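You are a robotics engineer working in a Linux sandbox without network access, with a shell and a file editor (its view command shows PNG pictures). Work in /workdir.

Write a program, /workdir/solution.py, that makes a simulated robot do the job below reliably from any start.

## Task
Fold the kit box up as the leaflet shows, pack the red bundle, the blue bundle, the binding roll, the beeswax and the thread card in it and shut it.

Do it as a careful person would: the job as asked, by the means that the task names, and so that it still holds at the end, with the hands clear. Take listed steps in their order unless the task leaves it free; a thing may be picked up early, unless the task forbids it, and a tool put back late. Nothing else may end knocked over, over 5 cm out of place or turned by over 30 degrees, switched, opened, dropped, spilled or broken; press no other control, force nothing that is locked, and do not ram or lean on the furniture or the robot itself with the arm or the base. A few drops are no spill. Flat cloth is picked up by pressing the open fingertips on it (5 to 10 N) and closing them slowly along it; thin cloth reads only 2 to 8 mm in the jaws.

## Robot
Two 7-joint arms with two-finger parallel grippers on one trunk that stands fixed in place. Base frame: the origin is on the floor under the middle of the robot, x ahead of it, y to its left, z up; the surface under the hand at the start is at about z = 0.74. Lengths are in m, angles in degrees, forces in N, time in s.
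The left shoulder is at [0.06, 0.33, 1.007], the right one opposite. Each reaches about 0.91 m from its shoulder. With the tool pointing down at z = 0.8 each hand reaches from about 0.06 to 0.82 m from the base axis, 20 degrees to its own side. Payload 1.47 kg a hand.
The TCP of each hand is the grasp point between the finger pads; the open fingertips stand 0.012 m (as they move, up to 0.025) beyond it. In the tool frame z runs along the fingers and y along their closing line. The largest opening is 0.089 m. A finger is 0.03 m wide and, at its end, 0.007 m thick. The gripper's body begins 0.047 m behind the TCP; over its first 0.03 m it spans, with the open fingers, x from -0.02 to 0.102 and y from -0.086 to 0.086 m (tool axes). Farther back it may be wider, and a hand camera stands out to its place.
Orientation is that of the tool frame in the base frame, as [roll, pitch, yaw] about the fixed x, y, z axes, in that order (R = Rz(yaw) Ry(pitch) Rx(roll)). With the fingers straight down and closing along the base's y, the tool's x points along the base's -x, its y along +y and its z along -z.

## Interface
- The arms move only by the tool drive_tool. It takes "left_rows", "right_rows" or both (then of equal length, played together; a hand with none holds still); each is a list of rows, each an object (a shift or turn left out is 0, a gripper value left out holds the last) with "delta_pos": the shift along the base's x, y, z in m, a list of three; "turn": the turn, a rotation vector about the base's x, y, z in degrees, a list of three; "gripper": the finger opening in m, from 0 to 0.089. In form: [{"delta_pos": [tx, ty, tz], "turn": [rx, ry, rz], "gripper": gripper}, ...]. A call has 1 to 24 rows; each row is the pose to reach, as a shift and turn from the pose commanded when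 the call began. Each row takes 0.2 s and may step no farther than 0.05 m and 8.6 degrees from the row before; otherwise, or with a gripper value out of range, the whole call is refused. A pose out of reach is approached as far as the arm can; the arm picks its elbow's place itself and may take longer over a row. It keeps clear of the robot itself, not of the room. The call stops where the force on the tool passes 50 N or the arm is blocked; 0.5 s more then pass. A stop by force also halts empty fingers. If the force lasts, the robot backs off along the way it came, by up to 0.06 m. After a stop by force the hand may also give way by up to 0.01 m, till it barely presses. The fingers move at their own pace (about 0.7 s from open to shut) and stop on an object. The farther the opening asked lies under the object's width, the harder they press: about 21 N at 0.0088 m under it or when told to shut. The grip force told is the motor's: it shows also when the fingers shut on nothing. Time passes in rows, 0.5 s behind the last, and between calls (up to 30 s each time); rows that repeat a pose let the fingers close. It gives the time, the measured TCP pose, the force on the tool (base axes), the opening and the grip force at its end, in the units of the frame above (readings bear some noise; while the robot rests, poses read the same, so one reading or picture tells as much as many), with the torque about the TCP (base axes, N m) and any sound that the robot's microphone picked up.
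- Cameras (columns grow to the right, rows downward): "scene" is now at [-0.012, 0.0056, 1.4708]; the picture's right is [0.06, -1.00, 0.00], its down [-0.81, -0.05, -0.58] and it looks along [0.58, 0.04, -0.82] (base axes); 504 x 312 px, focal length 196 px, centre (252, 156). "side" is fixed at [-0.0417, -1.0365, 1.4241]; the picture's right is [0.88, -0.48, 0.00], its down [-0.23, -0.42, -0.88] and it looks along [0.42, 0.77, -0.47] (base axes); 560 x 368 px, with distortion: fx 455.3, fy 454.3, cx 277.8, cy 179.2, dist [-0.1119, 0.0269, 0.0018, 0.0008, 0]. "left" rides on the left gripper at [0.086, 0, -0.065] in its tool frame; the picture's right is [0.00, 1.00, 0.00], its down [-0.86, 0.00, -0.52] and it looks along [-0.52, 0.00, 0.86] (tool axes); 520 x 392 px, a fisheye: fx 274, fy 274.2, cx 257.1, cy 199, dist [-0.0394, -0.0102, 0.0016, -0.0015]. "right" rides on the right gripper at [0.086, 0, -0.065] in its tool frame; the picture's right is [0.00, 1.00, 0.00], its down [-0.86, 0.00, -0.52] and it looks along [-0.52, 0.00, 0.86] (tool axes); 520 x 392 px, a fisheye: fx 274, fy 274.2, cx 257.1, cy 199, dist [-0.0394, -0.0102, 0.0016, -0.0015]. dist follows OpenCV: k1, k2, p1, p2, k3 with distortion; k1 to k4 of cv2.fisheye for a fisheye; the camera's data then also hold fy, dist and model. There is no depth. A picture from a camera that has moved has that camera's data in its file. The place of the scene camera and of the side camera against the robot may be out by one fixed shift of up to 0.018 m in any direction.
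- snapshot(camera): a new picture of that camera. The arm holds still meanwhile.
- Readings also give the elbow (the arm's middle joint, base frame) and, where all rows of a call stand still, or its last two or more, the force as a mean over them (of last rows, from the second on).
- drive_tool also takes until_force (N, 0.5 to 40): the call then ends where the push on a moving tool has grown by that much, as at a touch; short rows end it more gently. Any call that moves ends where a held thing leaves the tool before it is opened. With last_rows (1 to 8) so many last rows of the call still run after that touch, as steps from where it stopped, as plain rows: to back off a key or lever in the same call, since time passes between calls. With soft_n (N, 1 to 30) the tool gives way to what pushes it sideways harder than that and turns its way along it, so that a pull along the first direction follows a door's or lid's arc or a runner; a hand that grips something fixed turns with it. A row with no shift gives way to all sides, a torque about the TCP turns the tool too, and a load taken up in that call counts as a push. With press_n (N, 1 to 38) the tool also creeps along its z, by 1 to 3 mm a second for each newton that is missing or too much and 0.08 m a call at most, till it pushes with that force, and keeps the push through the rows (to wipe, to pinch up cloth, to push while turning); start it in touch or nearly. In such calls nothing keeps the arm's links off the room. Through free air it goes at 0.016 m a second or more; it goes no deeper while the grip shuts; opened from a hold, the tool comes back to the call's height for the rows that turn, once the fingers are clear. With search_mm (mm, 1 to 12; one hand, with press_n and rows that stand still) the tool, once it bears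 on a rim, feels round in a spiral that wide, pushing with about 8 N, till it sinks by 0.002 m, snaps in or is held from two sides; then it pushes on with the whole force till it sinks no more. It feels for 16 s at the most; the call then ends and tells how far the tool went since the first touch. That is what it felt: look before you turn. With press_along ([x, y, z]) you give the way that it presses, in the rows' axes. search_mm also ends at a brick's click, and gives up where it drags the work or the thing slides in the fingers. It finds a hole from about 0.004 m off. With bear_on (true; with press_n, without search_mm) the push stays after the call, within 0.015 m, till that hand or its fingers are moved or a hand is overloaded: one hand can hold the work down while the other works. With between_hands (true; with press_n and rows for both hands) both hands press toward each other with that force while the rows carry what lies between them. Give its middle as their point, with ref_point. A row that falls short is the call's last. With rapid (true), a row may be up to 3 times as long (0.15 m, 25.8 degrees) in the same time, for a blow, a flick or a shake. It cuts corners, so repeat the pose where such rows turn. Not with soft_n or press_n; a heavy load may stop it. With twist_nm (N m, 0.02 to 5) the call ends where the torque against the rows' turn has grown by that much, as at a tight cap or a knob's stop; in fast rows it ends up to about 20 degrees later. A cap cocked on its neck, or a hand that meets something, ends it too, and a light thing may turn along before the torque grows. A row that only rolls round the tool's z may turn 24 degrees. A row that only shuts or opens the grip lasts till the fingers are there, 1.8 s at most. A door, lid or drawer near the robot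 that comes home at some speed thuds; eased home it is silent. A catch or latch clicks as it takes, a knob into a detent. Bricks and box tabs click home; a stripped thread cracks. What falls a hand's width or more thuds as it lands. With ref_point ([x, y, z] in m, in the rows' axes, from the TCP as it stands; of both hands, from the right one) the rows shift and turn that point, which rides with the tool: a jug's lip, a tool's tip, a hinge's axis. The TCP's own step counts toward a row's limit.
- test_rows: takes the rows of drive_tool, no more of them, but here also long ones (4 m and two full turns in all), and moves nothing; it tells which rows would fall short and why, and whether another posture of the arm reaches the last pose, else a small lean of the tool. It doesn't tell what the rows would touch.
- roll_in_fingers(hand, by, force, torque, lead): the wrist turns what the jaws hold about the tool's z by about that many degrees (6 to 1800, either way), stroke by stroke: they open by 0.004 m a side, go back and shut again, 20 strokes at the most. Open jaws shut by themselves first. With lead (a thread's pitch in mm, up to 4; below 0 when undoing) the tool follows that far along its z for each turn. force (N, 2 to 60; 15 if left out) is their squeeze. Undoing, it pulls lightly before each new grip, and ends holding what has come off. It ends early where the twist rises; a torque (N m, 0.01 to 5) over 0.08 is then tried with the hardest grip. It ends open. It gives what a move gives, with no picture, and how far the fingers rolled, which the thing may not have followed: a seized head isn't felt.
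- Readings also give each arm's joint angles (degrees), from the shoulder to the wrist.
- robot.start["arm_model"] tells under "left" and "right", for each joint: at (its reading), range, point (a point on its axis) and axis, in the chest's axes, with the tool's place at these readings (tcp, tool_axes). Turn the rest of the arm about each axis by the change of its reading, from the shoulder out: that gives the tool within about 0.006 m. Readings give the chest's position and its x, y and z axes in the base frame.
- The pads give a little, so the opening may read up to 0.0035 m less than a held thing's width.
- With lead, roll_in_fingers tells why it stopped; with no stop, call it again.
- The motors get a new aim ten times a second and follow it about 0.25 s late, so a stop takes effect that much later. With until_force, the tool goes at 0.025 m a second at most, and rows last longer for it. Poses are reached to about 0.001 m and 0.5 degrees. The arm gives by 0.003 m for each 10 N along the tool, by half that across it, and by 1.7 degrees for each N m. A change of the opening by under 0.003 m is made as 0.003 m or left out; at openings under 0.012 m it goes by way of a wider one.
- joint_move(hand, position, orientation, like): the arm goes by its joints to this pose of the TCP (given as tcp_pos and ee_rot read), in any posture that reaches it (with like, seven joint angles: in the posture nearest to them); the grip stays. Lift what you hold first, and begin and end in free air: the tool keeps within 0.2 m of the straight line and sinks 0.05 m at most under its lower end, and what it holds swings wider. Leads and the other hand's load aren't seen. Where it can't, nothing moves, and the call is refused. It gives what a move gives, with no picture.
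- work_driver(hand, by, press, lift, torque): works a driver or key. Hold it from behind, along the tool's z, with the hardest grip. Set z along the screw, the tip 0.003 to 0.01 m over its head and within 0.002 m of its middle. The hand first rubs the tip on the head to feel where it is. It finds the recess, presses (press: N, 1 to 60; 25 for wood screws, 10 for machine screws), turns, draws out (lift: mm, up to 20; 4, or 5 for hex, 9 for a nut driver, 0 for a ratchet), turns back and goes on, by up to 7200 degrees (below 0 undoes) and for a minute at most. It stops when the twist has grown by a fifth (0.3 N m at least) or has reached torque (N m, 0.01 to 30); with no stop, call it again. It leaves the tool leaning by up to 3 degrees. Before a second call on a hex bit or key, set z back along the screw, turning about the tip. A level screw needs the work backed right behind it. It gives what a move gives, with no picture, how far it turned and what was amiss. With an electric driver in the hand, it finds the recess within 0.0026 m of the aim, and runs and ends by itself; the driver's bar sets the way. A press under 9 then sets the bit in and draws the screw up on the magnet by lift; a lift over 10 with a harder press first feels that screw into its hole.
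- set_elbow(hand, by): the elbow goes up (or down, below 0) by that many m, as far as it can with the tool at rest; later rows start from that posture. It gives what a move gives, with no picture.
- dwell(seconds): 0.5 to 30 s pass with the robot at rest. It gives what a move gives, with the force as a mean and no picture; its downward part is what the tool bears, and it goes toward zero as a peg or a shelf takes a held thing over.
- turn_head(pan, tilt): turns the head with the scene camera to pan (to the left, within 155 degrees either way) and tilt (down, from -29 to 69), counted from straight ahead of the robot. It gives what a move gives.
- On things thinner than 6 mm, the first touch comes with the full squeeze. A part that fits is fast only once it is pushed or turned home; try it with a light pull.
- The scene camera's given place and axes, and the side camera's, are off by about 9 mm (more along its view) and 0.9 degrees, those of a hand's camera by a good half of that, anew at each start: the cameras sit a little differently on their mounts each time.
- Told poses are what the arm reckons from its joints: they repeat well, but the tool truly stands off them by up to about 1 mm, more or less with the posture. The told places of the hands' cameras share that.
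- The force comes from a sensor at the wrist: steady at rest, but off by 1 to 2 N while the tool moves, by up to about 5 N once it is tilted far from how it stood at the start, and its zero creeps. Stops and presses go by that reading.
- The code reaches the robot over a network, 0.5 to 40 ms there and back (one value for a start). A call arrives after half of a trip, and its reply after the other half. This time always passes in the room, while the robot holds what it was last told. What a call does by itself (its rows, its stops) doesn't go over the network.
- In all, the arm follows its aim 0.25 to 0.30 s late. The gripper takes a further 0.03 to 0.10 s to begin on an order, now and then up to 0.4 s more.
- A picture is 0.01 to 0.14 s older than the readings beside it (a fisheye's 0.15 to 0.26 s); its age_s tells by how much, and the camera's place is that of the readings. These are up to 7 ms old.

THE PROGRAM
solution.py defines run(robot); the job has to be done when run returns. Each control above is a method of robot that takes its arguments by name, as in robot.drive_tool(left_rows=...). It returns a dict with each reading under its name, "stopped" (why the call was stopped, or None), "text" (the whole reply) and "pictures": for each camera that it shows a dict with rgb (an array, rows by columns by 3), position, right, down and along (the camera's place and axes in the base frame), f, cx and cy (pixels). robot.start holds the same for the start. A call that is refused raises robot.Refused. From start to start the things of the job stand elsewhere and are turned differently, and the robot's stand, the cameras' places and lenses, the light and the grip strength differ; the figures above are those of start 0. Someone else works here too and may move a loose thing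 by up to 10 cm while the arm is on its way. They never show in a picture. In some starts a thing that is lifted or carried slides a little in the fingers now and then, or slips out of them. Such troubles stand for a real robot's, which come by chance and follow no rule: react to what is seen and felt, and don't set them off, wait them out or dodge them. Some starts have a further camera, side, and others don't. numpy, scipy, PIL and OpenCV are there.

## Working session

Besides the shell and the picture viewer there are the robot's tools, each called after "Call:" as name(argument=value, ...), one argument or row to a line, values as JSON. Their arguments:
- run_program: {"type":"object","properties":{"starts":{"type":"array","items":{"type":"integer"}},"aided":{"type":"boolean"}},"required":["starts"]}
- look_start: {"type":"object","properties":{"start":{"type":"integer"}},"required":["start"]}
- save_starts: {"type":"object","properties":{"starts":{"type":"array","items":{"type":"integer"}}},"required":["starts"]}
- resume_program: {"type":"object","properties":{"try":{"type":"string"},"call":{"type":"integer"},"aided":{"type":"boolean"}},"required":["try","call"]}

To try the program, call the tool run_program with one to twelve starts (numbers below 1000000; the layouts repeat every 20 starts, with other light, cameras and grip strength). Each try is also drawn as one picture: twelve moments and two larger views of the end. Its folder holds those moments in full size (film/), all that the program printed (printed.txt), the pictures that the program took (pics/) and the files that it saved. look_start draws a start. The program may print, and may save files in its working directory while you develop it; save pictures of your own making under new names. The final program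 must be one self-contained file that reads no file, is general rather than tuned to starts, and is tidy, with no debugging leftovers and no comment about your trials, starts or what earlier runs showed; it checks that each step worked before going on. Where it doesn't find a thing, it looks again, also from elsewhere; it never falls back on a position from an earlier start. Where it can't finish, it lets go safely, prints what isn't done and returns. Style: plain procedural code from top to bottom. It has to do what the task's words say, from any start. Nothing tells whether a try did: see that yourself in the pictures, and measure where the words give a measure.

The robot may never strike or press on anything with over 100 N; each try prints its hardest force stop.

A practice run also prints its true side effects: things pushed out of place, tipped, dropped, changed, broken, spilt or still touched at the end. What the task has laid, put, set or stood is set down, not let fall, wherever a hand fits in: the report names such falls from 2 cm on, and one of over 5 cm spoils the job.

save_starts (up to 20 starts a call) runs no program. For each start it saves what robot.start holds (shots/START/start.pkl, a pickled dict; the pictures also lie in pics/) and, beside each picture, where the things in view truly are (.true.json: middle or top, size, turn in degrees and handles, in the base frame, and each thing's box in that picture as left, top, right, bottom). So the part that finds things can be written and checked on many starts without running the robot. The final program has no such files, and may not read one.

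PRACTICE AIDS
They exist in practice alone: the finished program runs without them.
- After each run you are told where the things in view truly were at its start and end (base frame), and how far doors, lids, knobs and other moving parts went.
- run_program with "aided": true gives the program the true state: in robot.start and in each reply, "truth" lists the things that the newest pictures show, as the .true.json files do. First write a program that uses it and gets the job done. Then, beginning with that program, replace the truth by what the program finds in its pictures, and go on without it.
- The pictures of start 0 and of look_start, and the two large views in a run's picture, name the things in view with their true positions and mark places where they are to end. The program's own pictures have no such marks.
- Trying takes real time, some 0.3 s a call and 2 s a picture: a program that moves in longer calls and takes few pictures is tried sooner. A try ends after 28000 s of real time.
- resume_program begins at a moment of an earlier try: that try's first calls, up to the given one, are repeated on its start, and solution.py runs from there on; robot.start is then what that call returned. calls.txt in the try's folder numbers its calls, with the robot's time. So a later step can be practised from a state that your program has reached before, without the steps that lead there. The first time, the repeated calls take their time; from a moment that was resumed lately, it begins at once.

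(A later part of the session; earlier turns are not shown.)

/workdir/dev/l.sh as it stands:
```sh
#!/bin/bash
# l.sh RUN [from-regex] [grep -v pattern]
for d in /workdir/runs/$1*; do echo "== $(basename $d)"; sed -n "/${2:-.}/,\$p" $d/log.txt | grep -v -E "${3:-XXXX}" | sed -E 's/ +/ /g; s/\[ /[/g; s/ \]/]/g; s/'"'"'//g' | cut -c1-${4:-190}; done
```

```bash
cd /workdir && cat dev/t.py | head -c 1500 && wc -l dev/src/*.py && ls runs | tail -5
```

```text
def run(robot): dev_run(robot, 10, 15, '800495b0070000000000007d94288c03626f78947d94288c066d6964646c65948c166e756d70792e5f636f72652e6d756c74696172726179948c0c5f7265636f6e7374727563749493948c056e756d7079948c076e6461727261799493944b0085944301629487945294284b014b02859468078c0564747970659493948c02663894898887945294284b038c013c944e4e4e4affffffff4affffffff4b00749462894310344ca5e72198dc3fe1076db59940b73f947494628c05666f6c6473947d94288c05666c6f6f72944700000000000000008c0a66726f6e742077616c6c9468048c067363616c617294939468108c02663894898887945294284b0368144e4e4e4affffffff4affffffff4b0074946243084e95060d7e8f564094869452948c0877616c6c20746f70944740568000000000008c0a696e6e65722077616c6c944740568000000000008c096261636b2077616c6c94681d68204308c66598c02cdbde3f94869452948c036c696494681d682043085530a944a2bee4bf94869452948c04666c617094681d6820430850e6848099564d4094869452948c08666172207369646594681d68204308f97ca8a9c77e574094869452948c0d6661722066726f6e7420656172944b5a8c0c666172206261636b20656172944b5a8c086661722077696e6794681d68204308ffac2e0ee328564094869452948c096e6561722073696465944b548c0e6e6561722066726f6e7420656172944b5a8c0d6e656172206261636b20656172944b5a8c096e6561722077696e67944b60758c0868656164726f6f6d94473fbeb851eb851eb88c0767756573736573945d948c0668696464656e948f942868266825908c066d6972726f72944b018c047475726e94681d682043084b3015994923ee3f94869452948c0a66726f6e745f68616e64948c046c656674948c086c69645f68616e64948c05726967687494758c057461626c65947d94288c03746f7094681d6820430819715a2cf6aee7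  312 dev/src/10_motion.py
  337 dev/src/20_see.py
  299 dev/src/25_things.py
  144 dev/src/28_stock.py
  341 dev/src/30_fold.py
   72 dev/src/40_pack.py
   70 dev/src/50_run.py
   90 dev/src/80_dev.py
 1665 total
059_start80
060_start80
061_start80
062_start83
063_start83
```

Call:
resume_program(
  try="053_start84",
  call=633,
  aided=true,
)

```text
start 84: the program ran to its end; ended at 4026 s after 2364 calls; force stops 0; side effects: none; picture: runs/064_start84/film.png
truly, at the start (base frame, m): kit box middle [0.366, 0.139, 0.741], turned 167.0 degrees; red bundle middle [0.416, 0.407, 0.749], turned 90.0 degrees; kit box inside top [0.365, 0.137, 0.743], turned 167.0 degrees; blue bundle middle [0.382, 0.614, 0.749], turned -32.0 degrees; binding roll middle [0.591, -0.325, 0.75], turned 148.0 degrees; beeswax middle [0.458, -0.312, 0.749], turned 80.0 degrees; thread card middle [0.604, -0.142, 0.748], turned 168.0 degrees; kit box wall top middle [0.4, 0.283, 0.741], turned to -0.0 degrees (shut 90.0, open 0.0); kit box inner wall middle [0.406, 0.309, 0.741], turned to 0.0 degrees (shut 90.0, open 0.0); kit box front wall middle [0.394, 0.257, 0.741], turned to -0.0 degrees (shut 90.0, open 0.0); kit box left front ear middle [0.507, 0.231, 0.741], turned to -0.0 degrees (shut 90.0, open 0.0); kit box right front ear middle [0.282, 0.285, 0.741], turned to -0.0 degrees (shut 90.0, open 0.0); kit box left lid wing middle [0.413, -0.119, 0.741], turned to 0.0 degrees (shut 90.0, open 0.0); kit box left side middle [0.478, 0.112, 0.741], turned to 0.0 degrees (shut 90.0, open 0.0); kit box leaflet middle [0.705, 0.242, 0.873], turned -83.0 degrees; kit box left back ear middle [0.45, -0.005, 0.741], turned to 0.0 degrees (shut 90.0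, open 0.0)
truly, at the end (base frame, m): kit box middle [0.423, 0.126, 0.741], turned -177.0 degrees; red bundle middle [0.468, 0.086, 0.752], turned 93.0 degrees; kit box inside top [0.423, 0.124, 0.743], turned -177.0 degrees; blue bundle middle [0.379, 0.178, 0.777], turned -87.0 degrees; binding roll middle [0.593, -0.364, 0.75], turned 144.0 degrees; beeswax middle [0.459, -0.363, 0.749], turned 55.0 degrees; thread card middle [0.696, -0.302, 0.748], turned 93.0 degrees; kit box wall top middle [0.418, 0.219, 0.79], turned to 86.7 degrees (shut 90.0, open 0.0); kit box left lid wing middle [0.522, -0.108, 0.77], turned to 87.1 degrees (shut 90.0, open 0.0); kit box left front ear middle [0.481, 0.222, 0.766], turned to 89.6 degrees (shut 90.0, open 0.0); kit box inner wall middle [0.418, 0.215, 0.766], turned to 92.4 degrees (shut 90.0, open 0.0); kit box front wall middle [0.418, 0.223, 0.766], turned to 89.4 degrees (shut 90.0, open 0.0); kit box lid flap middle [0.439, -0.21, 0.773], turned to 59.3 degrees (shut 90.0, open 0.0); kit box lid middle [0.434, -0.11, 0.751], turned to -2.4 degrees (shut 90.0, open 0.0); kit box left side middle [0.515, 0.13, 0.766], turned to 89.0 degrees (shut 90.0, open 0.0); kit box leaflet middle [0.705, 0.242, 0.873], turned -83.0 degrees
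truly, parts that move: kit box wall top turns from 90 (shut) to 0 (open) degrees: -0 at the start, -0 to 88.1 on the way, 86.7 at the end; kit box inner wall turns from 90 (shut) to 0 (open) degrees: 0 at the start, 0 to 123.8 on the way, 92.4 at the end; kit box front wall turns from 90 (shut) to 0 (open) degrees: -0 at the start, -0 to 90.6 on the way, 89.4 at the end; kit box left front ear turns from 90 (shut) to 0 (open) degrees: -0 at the start, -12.4 to 152.5 on the way, 89.6 at the end; kit box right front ear turns from 90 (shut) to 0 (open) degrees: -0 at the start, -17.3 to 156.4 on the way, 89.6 at the end; kit box left lid wing turns from 90 (shut) to 0 (open) degrees: 0 at the start, 0 to 147.4 on the way, 87.1 at the end; kit box left side turns from 90 (shut) to 0 (open) degrees: 0 at the start, 0 to 140.5 on the way, 89 at the end; kit box left back ear turns from 90 (shut) to 0 (open) degrees: 0 at the start, -12.4 to 152.4 on the way, 88.4 at the end
```

```bash
cd /workdir && dev/l.sh 064 . "^ +at \[|^ *true|left the tool|fit#" 130 | awk '!/spot#/ || /TUMB|NO|tilt [0-9][0-9]? /' | sed -E 's/ F \[.*\]//' | head -80
```

```text
== 064_start84
10 packing the red bundle t=952.7 real=0
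 gripped t=968.4 l [-27.8 315. 5.5] 0.0481 
packing the red bundle: test drop of the red bundle
 spot#4 red bundle 0.88 [0.538 0.042] err [14. -11.] -2 tilt 90 z 0.767 NO
 spot#4 red bundle TUMBLED 1.47 [0.525 0.038] err [1. -15.] 1 tilt 90 z 0.767 
 spot#5 red bundle 0.90 [0.531 0.069] err [7. 16.] -12 tilt 90 z 0.767 NO
 spot#5 red bundle TUMBLED 1.35 [0.523 0.059] err [-1. 6.] 1 tilt 90 z 0.767 
 spot#6 red bundle 0.89 [0.528 0.042] err [4. -11.] -11 tilt 90 z 0.767 NO
 spot#6 red bundle TUMBLED 1.33 [0.522 0.058] err [-2. 5.] -1 tilt 90 z 0.767 
 top t=1012.2 l [72.9 -31.9 50.4] 0.0 
 slid t=1016.4 l [5.9 -12.4 29.7] 0.0 
 top t=1053.7 l [49.6 -36.4 20.7] 0.0 
 slid t=1057.0 l [14.8 -0.7 20.9] 0.0 
 top t=1094.8 l [33.7 -18.9 20.8] 0.0 
 gripped t=1108.7 l [33.9 -18. 4.4] 0.0481 
 set t=1119.5 l [43.9 -40.7 2.6] 0.0481 
 lies off slot [-1.4 0.1] 0.752
11 packing the blue bundle t=1124.1 real=195
 gripped t=1136.6 l [-41.5 515.1 5.3] 0.0481 
packing the blue bundle: test drop of the blue bundle
 spot#25 blue bundle 1.40 [0.389 0.17] err [-15. 1.] 19 tilt 46 z 0.782 
 spot#26 blue bundle 1.04 [0.391 0.188] err [-13. 19.] 11 tilt 46 z 0.782 
 spot#27 blue bundle 1.29 [0.393 0.172] err [-11. 3.] 13 tilt 46 z 0.782 
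 top t=1184.9 l [-43.5 73.4 65.6] 0.0 
 slid t=1189.1 l [-10.5 11.9 35.9] 0.0 
 spot#31 blue bundle 1.43 [0.391 0.169] err [-12. 2.] 14 tilt 42 z 0.78 
 spot#32 blue bundle 1.21 [0.402 0.173] err [-1. 6.] -1 tilt 42 z 0.78 
 spot#33 blue bundle 1.24 [0.4 0.172] err [-3. 5.] 1 tilt 42 z 0.78 
 top t=1222.3 l [-37.5 69.2 66.1] 0.0 
 slid t=1226.5 l [-4.1 6.9 35.6] 0.0 
 spot#37 blue bundle 1.41 [0.39 0.169] err [-13. 2.] 14 tilt 42 z 0.78 
 spot#38 blue bundle 1.23 [0.402 0.174] err [-1. 7.] -1 tilt 42 z 0.78 
 spot#39 blue bundle 1.01 [0.388 0.182] err [-15. 15.] 15 tilt 42 z 0.78 
 top t=1259.8 l [-48.4 79.1 68.4] 0.0 
 slid t=1264.0 l [-15.4 18.3 40.] 0.0 
 spot#43 blue bundle 1.43 [0.39 0.156] err [-10. 0.] 13 tilt 34 z 0.777 
 spot#44 blue bundle 1.07 [0.4 0.16] err [0. 4.] -1 tilt 34 z 0.777 
 spot#45 blue bundle 1.13 [0.397 0.159] err [-3. 3.] 0 tilt 34 z 0.777 
 top t=1298.0 l [-40.7 56.1 57.2] 0.0 
 slid t=1301.2 l [-17.1 12.3 35.7] 0.0 
 spot#49 blue bundle 1.41 [0.389 0.155] err [-11. -1.] 13 tilt 35 z 0.777 
 spot#50 blue bundle 1.14 [0.391 0.16] err [-9. 4.] 10 tilt 35 z 0.777 
 spot#51 blue bundle 1.21 [0.398 0.159] err [-2. 3.] 0 tilt 35 z 0.777 
 top t=1335.2 l [-39.1 56. 57.1] 0.0 
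 slid t=1338.4 l [-15.7 12.7 35.2] 0.0 
 spot#55 blue bundle 1.40 [0.389 0.155] err [-11. -1.] 12 tilt 35 z 0.776 
 spot#56 blue bundle 1.17 [0.391 0.16] err [-9. 4.] 9 tilt 35 z 0.776 
 spot#57 blue bundle 1.25 [0.398 0.158] err [-2. 2.] -1 tilt 35 z 0.776 
 top t=1372.1 l [-38.9 54.9 56.6] 0.0 
 slid t=1375.4 l [-15.9 10.9 34.6] 0.0 
 spot#61 blue bundle 1.44 [0.388 0.156] err [-11. 0.] 12 tilt 35 z 0.776 
 spot#62 blue bundle 1.11 [0.399 0.161] err [0. 5.] 0 tilt 35 z 0.776 
 spot#63 blue bundle 1.20 [0.396 0.159] err [-3. 3.] 1 tilt 35 z 0.776 
 top t=1410.8 l [-40.7 54.8 56.] 0.0 
 slid t=1414.0 l [-17. 11.4 34.8] 0.0 
 spot#67 blue bundle 1.42 [0.388 0.157] err [-11. 1.] 14 tilt 35 z 0.776 
 spot#68 blue bundle 1.18 [0.391 0.161] err [-8. 5.] 9 tilt 35 z 0.776 
 spot#69 blue bundle 1.18 [0.397 0.16] err [-2. 4.] -1 tilt 35 z 0.776 
 top t=1447.3 l [-40. 56.2 57.2] 0.0 
 slid t=1450.5 l [-15.8 12.4 34.8] 0.0 
 spot#73 blue bundle 1.38 [0.388 0.156] err [-11. -1.] 14 tilt 35 z 0.776 
 spot#74 blue bundle 1.12 [0.398 0.161] err [-1. 4.] -1 tilt 35 z 0.776 
 spot#75 blue bundle 1.20 [0.395 0.159] err [-4. 2.] 1 tilt 35 z 0.776 
 top t=1484.4 l [-41.7 54.8 56.3] 0.0 
 slid t=1487.6 l [-18.2 11.4 34.8] 0.0 
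 spot#79 blue bundle 1.42 [0.388 0.156] err [-10. -1.] 13 tilt 35 z 0.776 
 spot#80 blue bundle 1.11 [0.39 0.162] err [-8. 5.] 10 tilt 35 z 0.776 
 spot#81 blue bundle 1.23 [0.397 0.159] err [-1. 2.] -2 tilt 35 z 0.776 
 top t=1521.5 l [-38.8 54.4 56.] 0.0 
 slid t=1524.7 l [-15.1 11. 33.4] 0.0 
 spot#85 blue bundle 1.42 [0.387 0.157] err [-11. 0.] 11 tilt 35 z 0.776 
packing the blue bundle: there is no way to grip the blue bundle
 spot#89 blue bundle 1.39 [0.387 0.157] err [-11. 0.] 13 tilt 35 z 0.776 
 spot#90 blue bundle 1.16 [0.397 0.16] err [-1. 3.] -2 tilt 35 z 0.776 
 spot#91 blue bundle 1.16 [0.395 0.16] err [-3. 3.] 2 tilt 35 z 0.776 
 top t=1573.5 l [-40.8 55.8 57.] 0.0 
 slid t=1576.8 l [-17.7 11.8 33.8] 0.0 
 spot#95 blue bundle 1.42 [0.387 0.157] err [-11. 0.] 13 tilt 35 z 0.776 
 spot#96 blue bundle 1.16 [0.397 0.16] err [-1. 3.] -2 tilt 35 z 0.776 
```

View /workdir/runs/064_start84/film.png

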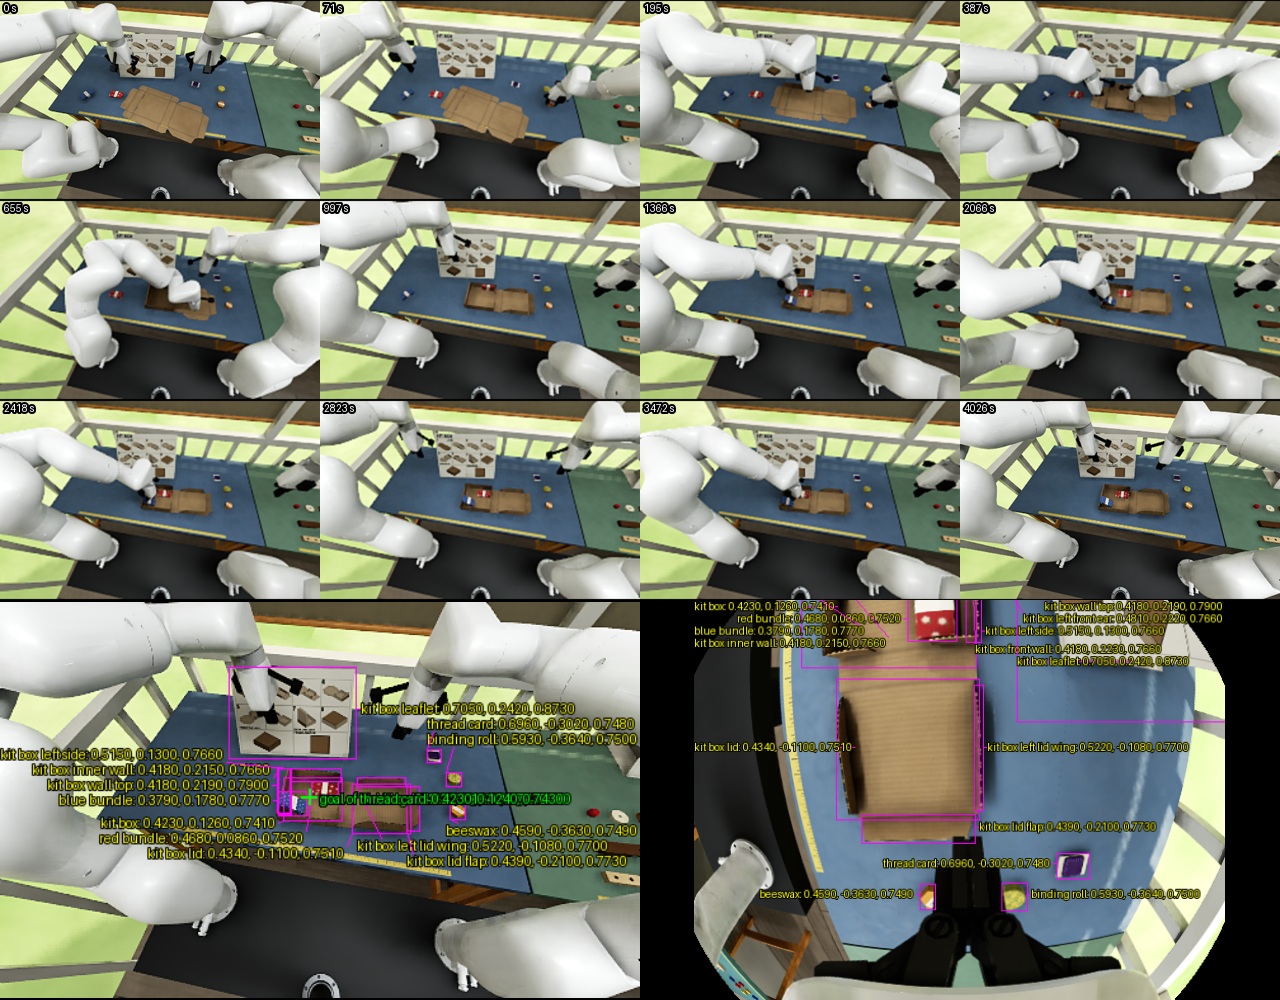

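```bash
cd /workdir && cat dev/src/10_motion.py
```

```text
import math
import re
from itertools import product
from types import SimpleNamespace

import cv2
import numpy as np
from scipy.ndimage import map_coordinates
from scipy.optimize import least_squares
from scipy.spatial.transform import Rotation

HANDS = ("left", "right")
SHOULDER = {"left": np.array([0.06, 0.33]), "right": np.array([0.06, -0.33])}
SHOULDER_HEIGHT = 1.007
OUTWARD = {"left": 1, "right": -1}
WIDE = 0.089            # largest opening of the fingers
FINGER = 0.007          # thickness of a fingertip
UP = np.array([0.0, 0.0, 1.0])

# What is known of the robot, the table and the box; filled in as the job goes on.
rig = SimpleNamespace()
table = SimpleNamespace()
box = SimpleNamespace()


class Setback(Exception):
    """A step did not turn out as it should."""


# ---------------------------------------------------------------- small maths

def vec(*values):
    return np.array(values, float)


def sin(degrees):
    return np.sin(np.radians(degrees))


def cos(degrees):
    return np.cos(np.radians(degrees))


def wrap(degrees, period=360.0):
    return (degrees + period / 2) % period - period / 2


def heading(direction):
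    return math.degrees(math.atan2(direction[1], direction[0]))


def toward(degrees):
    return vec(cos(degrees), sin(degrees))


def turned(rotation_vector):
    return Rotation.from_rotvec(rotation_vector, degrees=True).as_matrix()


def turn_of(matrix):
    return Rotation.from_matrix(matrix).as_rotvec(degrees=True)


# ---------------------------------------------------------------- moving the hands
# A hand's pose is seven numbers: the point midway between the fingertips' ends (x, y, z),
# the heading of its camera side, the lean of the hand's top toward x and y, and the opening.

def finger_reach(opening):
    """How far the fingertips stand beyond the TCP."""
    return math.sqrt(0.055 ** 2 - ((opening - 0.018) / 2) ** 2) - 0.0296


def tool_frame(pose):
    axes = turned([-pose[5], pose[4], 0]) @ turned([0, 0, pose[3]]) @ np.diag([1.0, -1.0, -1.0])
    return pose[:3] - axes[:, 2] * finger_reach(pose[6]), axes


def unwound(hand, pose):
    """The same pose with its heading counted within the wrist's range."""
    pose = np.array(pose, float)
    outward = heading(pose[:2] - SHOULDER[hand])
    pose[3] = outward + wrap(pose[3] - outward)
    return pose


def spare_reach(hand, pose):
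    """How much farther the arm could stretch from this pose."""
    tcp, axes = tool_frame(pose)
    wrist = tcp - 0.247 * axes[:, 2] - np.r_[SHOULDER[hand], SHOULDER_HEIGHT]
    along = wrist @ axes[:, 2]
    return 0.638 - math.hypot(np.linalg.norm(wrist - along * axes[:, 2]) - 0.076, along)


def within_reach(hand, pose):
    """The same pose, leaning toward the shoulder as far as the arm's length asks for."""
    pose = unwound(hand, pose)
    for _ in range(40):
        if spare_reach(hand, pose) >= 0:
            break
        pose[4:6] += toward(heading(SHOULDER[hand] - pose[:2]))
    return pose


def measured(hand):
    """The hand's pose by the latest readings."""
    axes = Rotation.from_euler("xyz", rig.reading[hand + "_ee_rot"], degrees=True).as_matrix()
    tilt = math.degrees(math.acos(min(1.0, -axes[2, 2])))
    lean = tilt * toward(heading(-axes[:, 2]))
    bearing = heading(turned([lean[1], -lean[0], 0]) @ axes[:, 0])
    opening = rig.goal[hand][6]
    tip = np.array(rig.reading[hand + "_tcp_pos"]) + axes[:, 2] * finger_reach(opening)
    return np.r_[tip, rig.goal[hand][3] + wrap(bearing - rig.goal[hand][3]), lean, opening]


def force(hand):
    """The force on the hand, less what it read when it was last free."""
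    reading = rig.reading.get(hand + "_mean force", rig.reading[hand + "_force"])
    return np.array(reading) - rig.tare[hand]


def tare(hand):
    wait(0.5)
    rig.tare[hand] = rig.tare[hand] + force(hand)


def wait(seconds):
    rig.reading = rig.robot.dwell(seconds=seconds)


def play(ways, again=3, **options):
    """Play a list of poses for one hand or both, one a row. Returns why it stopped short, or None."""
    count = max(map(len, ways.values()))
    ways = {hand: way + way[-1:] * (count - len(way)) for hand, way in ways.items()}
    for first in range(0, count, 24):
        rows = {}
        for hand, way in ways.items():
            p0, r0 = tool_frame(rig.goal[hand])
            rows[hand + "_rows"] = batch = []
            for pose in way[first:first + 24]:
                p1, r1 = tool_frame(pose)
                batch.append({"delta_pos": (p1 - p0).tolist(), "turn": turn_of(r1 @ r0.T).tolist()})
                if pose[6] != rig.goal[hand][6]:
                    batch[-1]["gripper"] = float(np.clip(pose[6], 0, WIDE))
                rig.goal[hand] = pose
        rig.reading = rig.robot.drive_tool(**rows, **options)
        dev_joints()
        rig.clicks += rig.reading["text"].count("click")
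        why = rig.reading["stopped"] or ("out of reach" if "out of reach" in rig.reading["text"] else None)
        if why or "press_n" in options:
            for hand in ways:
                rig.goal[hand] = measured(hand)
        if why:
            dev_why(why)
            parted = re.search(r"row (\d+).*left the tool", why)
            if parted and rig.holding and rig.holding[0] in ways:
                dev_log("slip", rig.holding[0])
                raise Setback(f"the {rig.holding[1]} slipped out of the fingers")
            if not parted or not again:
                return why.split(";")[0]
            # Card that comes away from fingers that only bore on it is no reason to stop.
            rest = first + int(parted[1]) - 1
            return play({hand: stepped(rig.goal[hand], way[rest:]) for hand, way in ways.items()}, again - 1, **options)
    return None


def stepped(last, poses, step=0.04, spin=8.0):
    """The poses, with as many put in between as the rows' limits ask for."""
    way = []
    for pose in poses:
        swing = abs(pose[3] - last[3]) + np.linalg.norm(pose[4:6] - last[4:6])
        span = max(np.linalg.norm(tool_frame(pose)[0] - tool_frame(last)[0]), np.linalg.norm(pose[:3] - last[:3]))
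        count = max(1, math.ceil(max(span / step, swing / spin) - 1e-6))
        way += [last + (pose - last) * k / count for k in range(1, count)] + [pose]
        last = pose
    return way


def follow(hand, poses, step=0.04, **options):
    """Take the hand through the poses. Returns why it stopped short, or None."""
    return play({hand: stepped(rig.goal[hand], poses, step)}, **options)


def move_both(*stations):
    """Take both hands at once through these stations, each a pose for each hand."""
    ways = {hand: [] for hand in HANDS}
    for station in stations:
        for hand, way in ways.items():
            way += stepped((way or [rig.goal[hand]])[-1], [within_reach(hand, station[hand])])
        count = max(map(len, ways.values()))
        for way in ways.values():
            way += way[-1:] * (count - len(way))
    why = play(ways)
    if why:
        raise Setback(f"the hands stopped short ({why})")


def shift(hand, by, **options):
    return follow(hand, [moved(rig.goal[hand], by)], **options)


def move(hand, poses, **options):
    """Like follow, for motions that must not stop short."""
    why = follow(hand, [within_reach(hand, pose) for pose in poses], **options)
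    if why:
        raise Setback(f"the {hand} hand stopped short ({why})")


def at_height(pose, height):
    return np.r_[pose[:2], table.top + height, pose[3:]]


def square_up(hand):
    """In free air, bring the elbow back over the line from the shoulder to the hand if it has swung away from there."""
    joints = rig.reading[hand + "_joint angles"]
    if abs(joints[2]) < 30:
        return
    lift(hand, np.clip(rig.goal[hand][2] - table.top + 0.05 * (abs(joints[2]) > 50), 0.12, 0.28))
    outward = heading(rig.goal[hand][:2] - SHOULDER[hand])
    upright = vec(-OUTWARD[hand] * outward, 15, 0, joints[3], 0, joints[5], OUTWARD[hand] * (rig.goal[hand][3] - outward))
    tcp, axes = tool_frame(rig.goal[hand])
    try:
        rig.reading = rig.robot.joint_move(hand=hand, position=tcp.tolist(), like=upright.tolist(),
                                           orientation=Rotation.from_matrix(axes).as_euler("xyz", degrees=True).tolist())
    except rig.robot.Refused as refusal:
        dev_refused(refusal)
        return
    dev_elbow(hand, joints)
    rig.goal[hand] = measured(hand)


def other(hand):
    return HANDS[hand == "left"]


def raised(pose, height):
    return at_height(pose, max(height, pose[2] - table.top))


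def moved(pose, by):
    return pose + np.r_[by, np.zeros(7 - len(by))]


def opened(pose, opening):
    return np.r_[pose[:6], opening]


def lift(hand, height):
    """Raise the hand into free air, where its measured pose is the commanded one again; aside if it can't go straight up."""
    for aside in (0, 0, 0.03, 0.05, 0.05):
        if rig.goal[hand][2] > table.top + height - 0.004:
            return
        follow(hand, [within_reach(hand, moved(raised(rig.goal[hand], height), (0, aside * OUTWARD[hand])))] * 2)
        rig.goal[hand] = measured(hand)
    raise Setback(f"the {hand} hand cannot rise")


def bring_both(poses):
    """Take both hands to these poses, keeping them high and well apart on the way."""
    for hand in HANDS:
        lift(hand, box.headroom)
    move_both(*({hand: moved(raised(station[hand], box.headroom), (0, 0.12 * OUTWARD[hand])) for hand in HANDS}
                for station in (rig.goal, poses)))
    for hand in HANDS:
        square_up(hand)
    move_both({hand: raised(poses[hand], box.headroom) for hand in HANDS}, poses)


def touch_down(hand, depth, push=3.0):
    """Lower the hand gently until it feels a touch twice at one height. Returns whether it did."""
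    tare(hand)
    start, last = rig.goal[hand], np.inf
    while follow(hand, [moved(start, -depth * UP)], 0.003, until_force=push):
        height = rig.goal[hand][2]
        rig.goal[hand] = np.r_[start[:2], height, start[3:]]
        if height > last - 0.0015:
            return True
        last = height
    return False


def bear_down(hand, push):
    """Press straight down with this force and keep pressing."""
    ease = np.zeros(3)
    for _ in range(3):
        follow(hand, [moved(rig.goal[hand], ease)] * 5, press_n=push, press_along=[0, 0, -1], bear_on=True)
        ease = force(hand) * vec(0.0003, 0.0003, 0)
        if np.linalg.norm(ease) < 0.0008 and force(hand)[2] > 0.8 * push:
            return


# ---------------------------------------------------------------- the box's own frame
# u runs away from the robot along the front crease, v toward the front wall, and heights count
# from the table. With the lid on the left the frame is a mirror image and the hands change roles.

def box_axes():
    return np.c_[toward(box.turn), box.mirror * toward(box.turn + 90)]


def at(place, bearing, lean=(0, 0), opening=0.0):
    """A hand's pose, given in the box's frame."""
    axes = box_axes()
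    return np.r_[box.middle + axes @ place[:2], table.top + place[2],
                 box.turn + box.mirror * bearing, axes @ lean, opening]


def own_side(hand):
    """+1 for the hand on the front wall's side of the box, -1 for the other."""
    return 1 if hand == box.front_hand else -1


def in_base(direction):
    return np.r_[box_axes() @ direction[:2], direction[2] if len(direction) > 2 else 0.0]
```

```bash
cd /workdir && cat dev/src/25_things.py dev/src/40_pack.py dev/src/50_run.py
```

```text
# ---------------------------------------------------------------- room for the hands
GRIP_HEIGHT = 0.005     # of the fingertips over the underside of a thing that they hold
LAYER = 0.022           # how high the things reach when they lie flat
LOOK_HEIGHT = 0.13
CARRY_HEIGHT = 0.07


def gap_to_rectangle(points, place, turn, size):
    """How far points lie outside a rectangle, seen from above; negative within it."""
    over = abs(spun(points[..., :2] - place, -turn)) - np.array(size) / 2
    return np.linalg.norm(np.maximum(over, 0), axis=-1) + np.minimum(over.max(axis=-1), 0)


def hand_points(pose):
    """Points on the surface of the hand: first the fingertips, then its body and camera."""
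    half = pose[6] / 2 + 0.01
    tips = [(x, side * y, 0) for x in (-0.015, 0, 0.015) for y in (half - 0.01, half) for side in (-1, 1)]
    body = [(x, side * min(half + 0.04, 0.086), -up) for x in (-0.03, 0.03) for side in (-1, 1) for up in (0.06, 0.1, 0.15, 0.2)]
    body += [(x, y, -up) for x in (-0.06, 0.07, 0.11) for y in (-0.03, 0.03) for up in (0.08, 0.12, 0.16, 0.2)]
    axes = tool_frame(pose)[1]
    return pose[:3] + vec(*tips) @ axes.T, pose[:3] + vec(*body) @ axes.T


def gap_to_leaflet(points):
    if table.leaflet is None:
        return np.ones(points.shape[:-1])
    depth = (points[..., :2] - table.leaflet.place) @ toward(table.leaflet.turn) + LEAFLET[0] / 2
    over_slope = ((points[..., 2] - table.top) * LEAFLET[0] - depth * LEAFLET[2]) / math.hypot(LEAFLET[0], LEAFLET[2])
    return np.maximum(gap_to_rectangle(points, table.leaflet.place, table.leaflet.turn, LEAFLET[:2]), over_slope)


def gap_to_things(points, but):
    """How far points lie from all loose things but one, seen from above."""
    gaps = [np.ones(points.shape[:-1])]
    for name, thing in THINGS.items():
        if name != but and thing.place is not None:
            rim = spun(thing.outline, thing.turn)
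            normals = (rim + np.roll(rim, 1, axis=0)) / np.linalg.norm(rim + np.roll(rim, 1, axis=0), axis=1, keepdims=True)
            gaps.append(((points[..., None, :2] - thing.place - rim) * normals).sum(axis=-1).max(axis=-1))
    return np.min(gaps, axis=0)


def gap_to_box(points):
    """How far points lie from the panels that stand up from the table."""
    gaps = [np.ones(len(points))]
    for name, (axes, origin) in panel_frames().items():
        if axes[2, 2] < cos(10):
            local, rim = (points - origin) @ axes, PANELS[name].rim
            beyond = np.maximum(rim.min(axis=0) - local[:, :2], local[:, :2] - rim.max(axis=0)).clip(0)
            gaps.append(np.linalg.norm(np.c_[beyond, local[:, 2]], axis=1) - BOARD / 2)
    return np.min(gaps, axis=0)


def room_for(pose, name):
    """The least clearance that the hand would have in this pose, at the thing of this name; no wall may pass between the fingers."""
    tips, body = hand_points(pose)
    swept = np.concatenate(np.linspace(tips[::2], tips[1::2], 30))
    whole = np.r_[swept, swept - 0.04 * tool_frame(pose)[1][:, 2], body]
    to_things = gap_to_things(tips, name).min()
    if tips[:, 2].min() > table.top + LAYER:
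        to_things = 0.008 + 0.1 * to_things
    return min(to_things, gap_to_leaflet(whole).min() - 0.01, gap_to_box(whole).min() - 0.002,
               body[:, 2].min() - table.top - LAYER)


def gap_to_work(points):
    """How far points lie from the room that the box and the folding need, on the way to the box's place and there."""
    target = work_place()
    places = np.linspace(np.r_[box.middle, box.turn], np.r_[target, 0], 8)
    return np.min([gap_to_rectangle(points, place[:2] - 0.083 * box.mirror * toward(place[2] + 90), place[2],
                                    vec(0.28, 0.567) + 2 * (0.04 if place[2] == 0 else 0.012)) for place in places], axis=0)


def work_place():
    """Where to fold the box: square to the table's edge, between that and the leaflet."""
    y = 0.085 * box.mirror
    spare = 0.012 if box.folds["far side"] else 0.0
    x = max(0.47, table.edge + 0.16 + spare)
    far_side = vec(*[(0.165 - spare, y + box.mirror * v, table.top) for v in (0.16, 0, -0.3)])
    while x > table.edge + 0.156 and gap_to_leaflet(far_side + (x, 0, 0)).min() < 0.012:
        x -= 0.002
    return vec(x, y)


def travel(hand, pose, height=None):
    """Go up, across and down to the pose, round the leaflet if that is in the way."""
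    height = height or box.headroom
    lift(hand, height)
    square_up(hand)
    here, there = rig.goal[hand], within_reach(hand, raised(pose, height))
    way = [there]
    if min(gap_to_leaflet(np.concatenate(hand_points(p))).min() for p in np.linspace(here, there, 12)[1:-1]) < 0.03:
        way = [np.r_[min(p[0], table.edge + 0.2), p[1:]] for p in (here, there)] + way
    move(hand, way)
    square_up(hand)
    move(hand, [pose])


def retire(hand):
    """Take the hand out of the other one's way."""
    if OUTWARD[hand] * rig.goal[hand][1] < 0.44 or rig.goal[hand][0] > 0.5:
        travel(hand, vec(0.4, 0.46 * OUTWARD[hand], table.top + 0.25, 0, 0, 0, 0), max(box.headroom, 0.15))


# ---------------------------------------------------------------- handling the loose things

def width_of(thing):
    return 2 * thing.outline[:, 0].max()


def in_box(place):
    """A place on the table, in the box's frame."""
    return (place - box.middle) @ box_axes()


def piled(thing):
    return thing.top > thing.height + 0.01


def best_grip(name):
    """The hand and its pose that take the thing by its sides with the most room, upright if possible; or None."""
    thing = THINGS[name]
    if thing.tumbled or thing.top > 2 * LAYER:
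        return None
    lowest = LAYER + 0.002 if piled(thing) else GRIP_HEIGHT
    options = []
    for hand in HANDS:
        outward = heading(thing.place - SHOULDER[hand])
        for bearing in outward + wrap(thing.turn + 90 + np.arange(0, 360, thing.period) - outward):
            for pitch, roll, spare in product((0, -10, 10, -20, 20, -30, 30), (0, -7, 7), (0.02, 0.008)):
                opening = width_of(thing) + spare
                height = lowest + 0.012 * abs(sin(pitch)) + 0.02 * abs(sin(roll))
                pose = np.r_[thing.place, table.top + height, bearing, spun(vec(pitch, roll), bearing), opening]
                cost = (abs(pitch) + abs(roll)) / 2000 + 0.004 * (spare < 0.01) + abs(bearing - outward) / 60000
                cost += abs(bearing - rig.goal[hand][3]) / 90000 + 0.03 * np.linalg.norm(thing.place - SHOULDER[hand])
                if abs(bearing - outward) < 118 and spare_reach(hand, pose) > 0:
                    options.append((cost, hand, pose, pitch))
    best = -np.inf, None
    for cost, hand, pose, pitch in sorted(options, key=lambda option: option[0]):
        if 0.01 - cost < best[0]:
            break
        room = room_for(pose, name)
        if room > 0.001 and min(room, 0.01) - cost > best[0]:
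            best = min(room, 0.01) - cost, (hand, pose, pitch)
    return best[1]


def look_closely(hand, pose, name):
    """Look at a thing from above this pose. Returns whether it still lies where it was thought to."""
    retire(other(hand))
    travel(hand, at_height(pose, LOOK_HEIGHT))
    before = THINGS[name].place
    if not find_thing(look(hand), name, before - 0.16, before + 0.16):
        THINGS[name].place = None
        raise Setback(f"the {name} is not where it was")
    return np.linalg.norm(THINGS[name].place - before) < 0.015


def best_touch(name):
    """The hand and its pose that reach a thing's top with the shut fingertips."""
    thing = THINGS[name]
    hand = min(HANDS, key=lambda h: np.linalg.norm(thing.place - SHOULDER[h]))
    outward = heading(thing.place - SHOULDER[hand])
    turns = [wrap(thing.turn + 90 - outward, 180)] if thing.tumbled else (0, -50, 50, -100, 100)
    poses = [within_reach(hand, np.r_[thing.place, table.top + (0.06 if thing.fell else 0.03), outward + turn, lean, 0])
             for turn in turns for lean in ((0, 0), (-15, 0), (0, -15), (0, 15))]
    return hand, max(poses, key=lambda pose: round(min(room_for(pose, name), 0.008), 3))


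def freest_shift(name):
    """The shift that brings a thing into more room, within reach and, if it stands on edge, over."""
    thing = THINGS[name]
    steep = thing.tumbled or (thing.top or 0) > 2 * LAYER

    def merit(by):
        path = np.c_[thing.place + np.outer(np.linspace(0, 1, 9), by), [table.top + 0.045] * 9]
        room = np.minimum.reduce([gap_to_box(path), gap_to_leaflet(path) - 0.04, gap_to_things(path, name) + steep,
                                  path[:, 0] - table.edge, path[:, 1] - table.right, table.left - path[:, 1]])
        if room.min() < min(room[0], 0.025) - 0.003:
            return -np.inf
        too_far = max(0, min(np.linalg.norm(path[-1, :2] - place) for place in SHOULDER.values()) - 0.6)
        return min(room[-1], 0.07) - 0.6 * too_far + 0.3 * thing.tumbled * abs(by @ toward(thing.turn)) - 0.05 * np.linalg.norm(by)
    return max((far * toward(way) for far in (0.015, 0.03, 0.05, 0.07)[2 * steep:] for way in range(0, 360, 15)), key=merit)


def feel_top(name):
    """Lower the shut fingertips on a thing and note how high its top is. Returns the hand."""
    thing = THINGS[name]
    for _ in range(2):
        hand, pose = best_touch(name)
        look_closely(hand, moved(pose, -0.05 * toward(pose[3])), name)
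    hand, pose = best_touch(name)
    if thing.tumbled:
        away = freest_shift(name)
        pose = moved(pose, 0.004 * away / np.linalg.norm(away))
    travel(hand, at_height(pose, 0.095))
    if not touch_down(hand, 0.085, 2.5):
        raise Setback(f"the fingers missed the {name}")
    thing.top = rig.goal[hand][2] - table.top
    dev_log("top", hand)
    return hand


def slide_thing(hand, name):
    """Draw the thing that the fingertips rest on into the open."""
    follow(hand, [moved(rig.goal[hand], freest_shift(name))], 0.004, press_n=4, press_along=[0, 0, -1])
    dev_log("slid", hand)
    if THINGS[name].fell:
        THINGS[name].top = None
    take_stock()


def holds(hand, name):
    return rig.reading[hand + "_gripper_width"] > width_of(THINGS[name]) - 0.0065


def find_grip(name):
    """Look closely at a thing, feel how it lies if it fell, and slide it until the fingers can take it."""
    thing = THINGS[name]
    for _ in range(10):
        if thing.top is None or best_grip(name) is None:
            hand = feel_top(name)
            if best_grip(name) is None:
                slide_thing(hand, name)
                continue
        hand, pose, _ = best_grip(name)
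        if look_closely(hand, pose, name):
            grip = best_grip(name)
            if grip and grip[0] == hand:
                return grip
    raise Setback(f"there is no way to grip the {name}")


def pick_up(name):
    """Take a thing by its sides. Returns the hand and how far that leans along the fingers' width."""
    thing = THINGS[name]
    hand, pose, pitch = find_grip(name)
    gently = 0.055 if gap_to_box(pose[None, :3])[0] < 0.07 else 0.024
    move(hand, [at_height(pose, LOOK_HEIGHT), moved(pose, gently * UP)])
    if not touch_down(hand, gently, 4.0) or rig.goal[hand][2] < pose[2] + 0.009:
        move(hand, [opened(rig.goal[hand], width_of(thing) - 0.01)] * 5)
    dev_log("gripped", hand)
    if holds(hand, name) and rig.reading[hand + "_gripper_width"] < width_of(thing) + 0.002:
        rig.holding = hand, name
        thing.hang = rig.goal[hand][2] - table.top
        thing.fell, thing.top = True, None      # until it has been set down
        return hand, pitch
    if piled(thing):
        let_go()
        slide_thing(feel_top(name), name)
    raise Setback(f"the fingers did not get hold of the {name}")


def set_down(hand, name, pose, gently, leeway):
    """Lower what the hand holds from above this pose, the last stretch gently, and let go if it rests within `leeway` of it."""
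    thing = THINGS[name]
    move(hand, [at_height(pose, rig.goal[hand][2] - table.top), moved(pose, gently * UP)])
    touch_down(hand, gently + 0.006, 3.0)
    dev_log("set", hand)
    if not holds(hand, name):
        raise Setback(f"the {name} slipped out of the fingers")
    if rig.goal[hand][2] > pose[2] + leeway:
        raise Setback(f"the {name} came down on something")
    rig.holding = None
    move(hand, [opened(rig.goal[hand], width_of(thing) + 0.005)] * 3)
    thing.place, thing.turn = pose[:2], pose[3] - 90
    thing.fell = rig.goal[hand][2] > pose[2] + 0.013 or thing.hang > LAYER
    thing.top = None if thing.fell else thing.height + BOARD
    lift(hand, 0.08)


def set_aside(hand, name, pitch):
    """Put what the hand holds on a free place of the mat, clear of the work and easy to reach."""
    thing = THINGS[name]
    radius = np.linalg.norm(thing.outline, axis=1).max()
    places = grid((table.edge + 0.03 + radius, table.right + 0.02 + radius), (0.8, table.left - 0.02 - radius), 0.01).reshape(-1, 2)
    points = np.c_[places, np.full(len(places), table.top)]
    reach = np.linalg.norm(places - SHOULDER[hand], axis=1)
    room = np.minimum.reduce([gap_to_work(points) - 0.012, gap_to_things(points, name) - 0.035, gap_to_leaflet(points) - 0.09]) - radius
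    place = places[np.argmax(np.minimum.reduce([room, 0.64 - reach, reach - 0.28, 0 * room]) - 0.02 * np.linalg.norm(places - thing.place, axis=1))]
    bearing = heading(place - SHOULDER[hand])
    pose = np.r_[place, table.top + GRIP_HEIGHT + 0.012 * abs(sin(pitch)), bearing, pitch * toward(bearing), rig.goal[hand][6]]
    height = CARRY_HEIGHT + thing.hang - GRIP_HEIGHT
    travel(hand, at_height(pose, height), height)
    set_down(hand, name, pose, thing.hang + 0.025, height)


def in_the_way(name):
    thing = THINGS[name]
    return not thing.packed and gap_to_work(thing.place + spun(thing.outline, thing.turn)).min() < 0


def clear_work_room():
    for name in THINGS:
        if in_the_way(name):
            hand, pitch = pick_up(name)
            set_aside(hand, name, pitch)


# ---------------------------------------------------------------- packing
# Each thing's place in the box and the direction in which the fingers hold it there.
SLOTS = {
    "red bundle": (0.044, -0.041, 0),
    "blue bundle": (-0.033, -0.008, 90),
    "binding roll": (-0.040, -0.062, 0),
    "beeswax": (0.042, 0.046, 90),
    "thread card": (-0.039, 0.051, 0),
}


def lies_well(name):
    """Whether a thing has been set down in its place; after several tries it is enough that it lies low enough in the box."""
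    thing = THINGS[name]
    if thing.tries >= 4:
        if thing.top is None:
            feel_top(name)
        return thing.top < 2 * LAYER and abs(in_box(thing.place)).max() < 0.072
    return not thing.fell and np.linalg.norm(in_box(thing.place) - SLOTS[name][:2]) < 0.008


def put_in_box(name):
    """Carry a thing to its place in the box, set it down there and look how it lies."""
    thing = THINGS[name]
    hand, pitch = pick_up(name)
    while pitch or thing.hang > LAYER:
        set_aside(hand, name, pitch)
        hand, pitch = pick_up(name)

    def slot(height):
        u, v, closing = SLOTS[name]
        poses = [at(vec(u, v, height), closing + turn, opening=rig.goal[hand][6]) for turn in (-90, 90)]
        return min(poses, key=lambda pose: abs(wrap(pose[3] - heading(pose[:2] - SHOULDER[hand]))))
    travel(hand, slot(CARRY_HEIGHT), CARRY_HEIGHT)
    set_down(hand, name, slot(BOARD + GRIP_HEIGHT), 0.055, 0.013 if thing.tries < 4 else LAYER)
    lift(hand, LOOK_HEIGHT)
    before = box.middle, box.turn
    views = locate(hand)
    if np.linalg.norm(box.middle - before[0]) < 0.006:
        box.middle, box.turn = before
    if not find_thing(views, name, box.middle - 0.09, box.middle + 0.09):
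        raise Setback(f"the {name} is not to be seen in the box")
    dev_lies(name)


def pack(name):
    thing = THINGS[name]
    while not lies_well(name):
        thing.tries += 1
        if thing.tries > 8:
            raise Setback(f"the {name} does not go into the box")
        put_in_box(name)
    thing.packed = True


def check_contents():
    """See from above that all things are still in the box, having packed again any that was found missing."""
    for name, thing in THINGS.items():
        if not thing.packed:
            pack(name)
    retire(box.lid_hand)
    views = []
    for v in (0.03, -0.03):
        travel(box.front_hand, at(vec(-0.086, v, 0.16), 0, opening=0.06))
        views += look(box.front_hand)
    missing = [name for name in THINGS if not find_thing(views, name, box.middle - 0.09, box.middle + 0.09, 0.7)]
    for name in missing:
        THINGS[name].packed = False
    if missing:
        raise Setback("not to be seen in the box: " + ", ".join(missing))


# ---------------------------------------------------------------- the job

def begin(robot):
    """Take over the robot as it stands."""
    rig.robot, rig.reading, rig.clicks, rig.holding = robot, robot.start, 0, None
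    rig.tare = {hand: np.zeros(3) for hand in HANDS}
    rig.mount = {hand: np.zeros(6) for hand in HANDS}
    rig.balance = {hand: (np.zeros(2), 115.0) for hand in HANDS}
    rig.goal = {hand: vec(0, 0, 0, 0, 0, 0, robot.start[hand + "_gripper_width"]) for hand in HANDS}
    for hand in HANDS:
        pose = measured(hand)
        by_wrist = heading(pose[:2] - SHOULDER[hand]) + OUTWARD[hand] * robot.start[hand + "_joint angles"][6]
        pose[3] = by_wrist + wrap(pose[3] - by_wrist)
        rig.goal[hand] = pose
    table.top, table.edge, table.leaflet = 0.74, None, None
    box.middle, box.folds, box.headroom = vec(0.5, 0.0), dict.fromkeys(PANELS, 0.0), 0.12
    box.guesses, box.settled = [], set()
    for thing in THINGS.values():
        thing.place, thing.turn, thing.top, thing.tries = None, 0.0, thing.height, 0
        thing.packed = thing.fell = thing.tumbled = False


def let_go():
    """Set down what a hand holds, free the fingers and raise both hands."""
    for hand in HANDS:
        rig.goal[hand] = measured(hand)
    if rig.holding and holds(*rig.holding):
        set_aside(*rig.holding, 0)
    rig.holding = None
    for hand in HANDS:
        follow(hand, [opened(rig.goal[hand], np.clip(rig.reading[hand + "_gripper_width"] + 0.008, 0.02, WIDE))] * 3)
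        lift(hand, box.headroom)


def carry_out(what, step):
    """Do one step of the job, taking stock and trying again after a setback. Returns whether it got done."""
    for attempt in range(8):
        try:
            if attempt:
                let_go()
            if attempt and step != study_blank:
                take_stock()
            if step != study_blank and not box.folds["back wall"]:
                clear_work_room()
                slide_box(3.0 if box.folds["far side"] and not attempt else 1.0)
            step()
            return True
        except (Setback, rig.robot.Refused) as trouble:
            print(f"{what}: {trouble}")
            dev_trouble()
    return False


STEPS = [
    ("finding the blank", study_blank),
    ("the far side", lambda: fold_side(1)),
    ("the near side", lambda: fold_side(-1)),
    ("the back ears", lambda: fold_ears(-1)),
    ("the front ears", lambda: fold_ears(1)),
    ("the front wall", roll_front),
    ("the far wing", lambda: fold_wing(1)),
    ("the near wing", lambda: fold_wing(-1)),
    ("the flap", fold_flap),
    ("the back wall", lambda: swing_lid(0)),
    *((f"packing the {name}", lambda name=name: pack(name)) for name in THINGS),
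    ("checking the contents", check_contents),
    ("shutting the lid", shut_lid),
]
```

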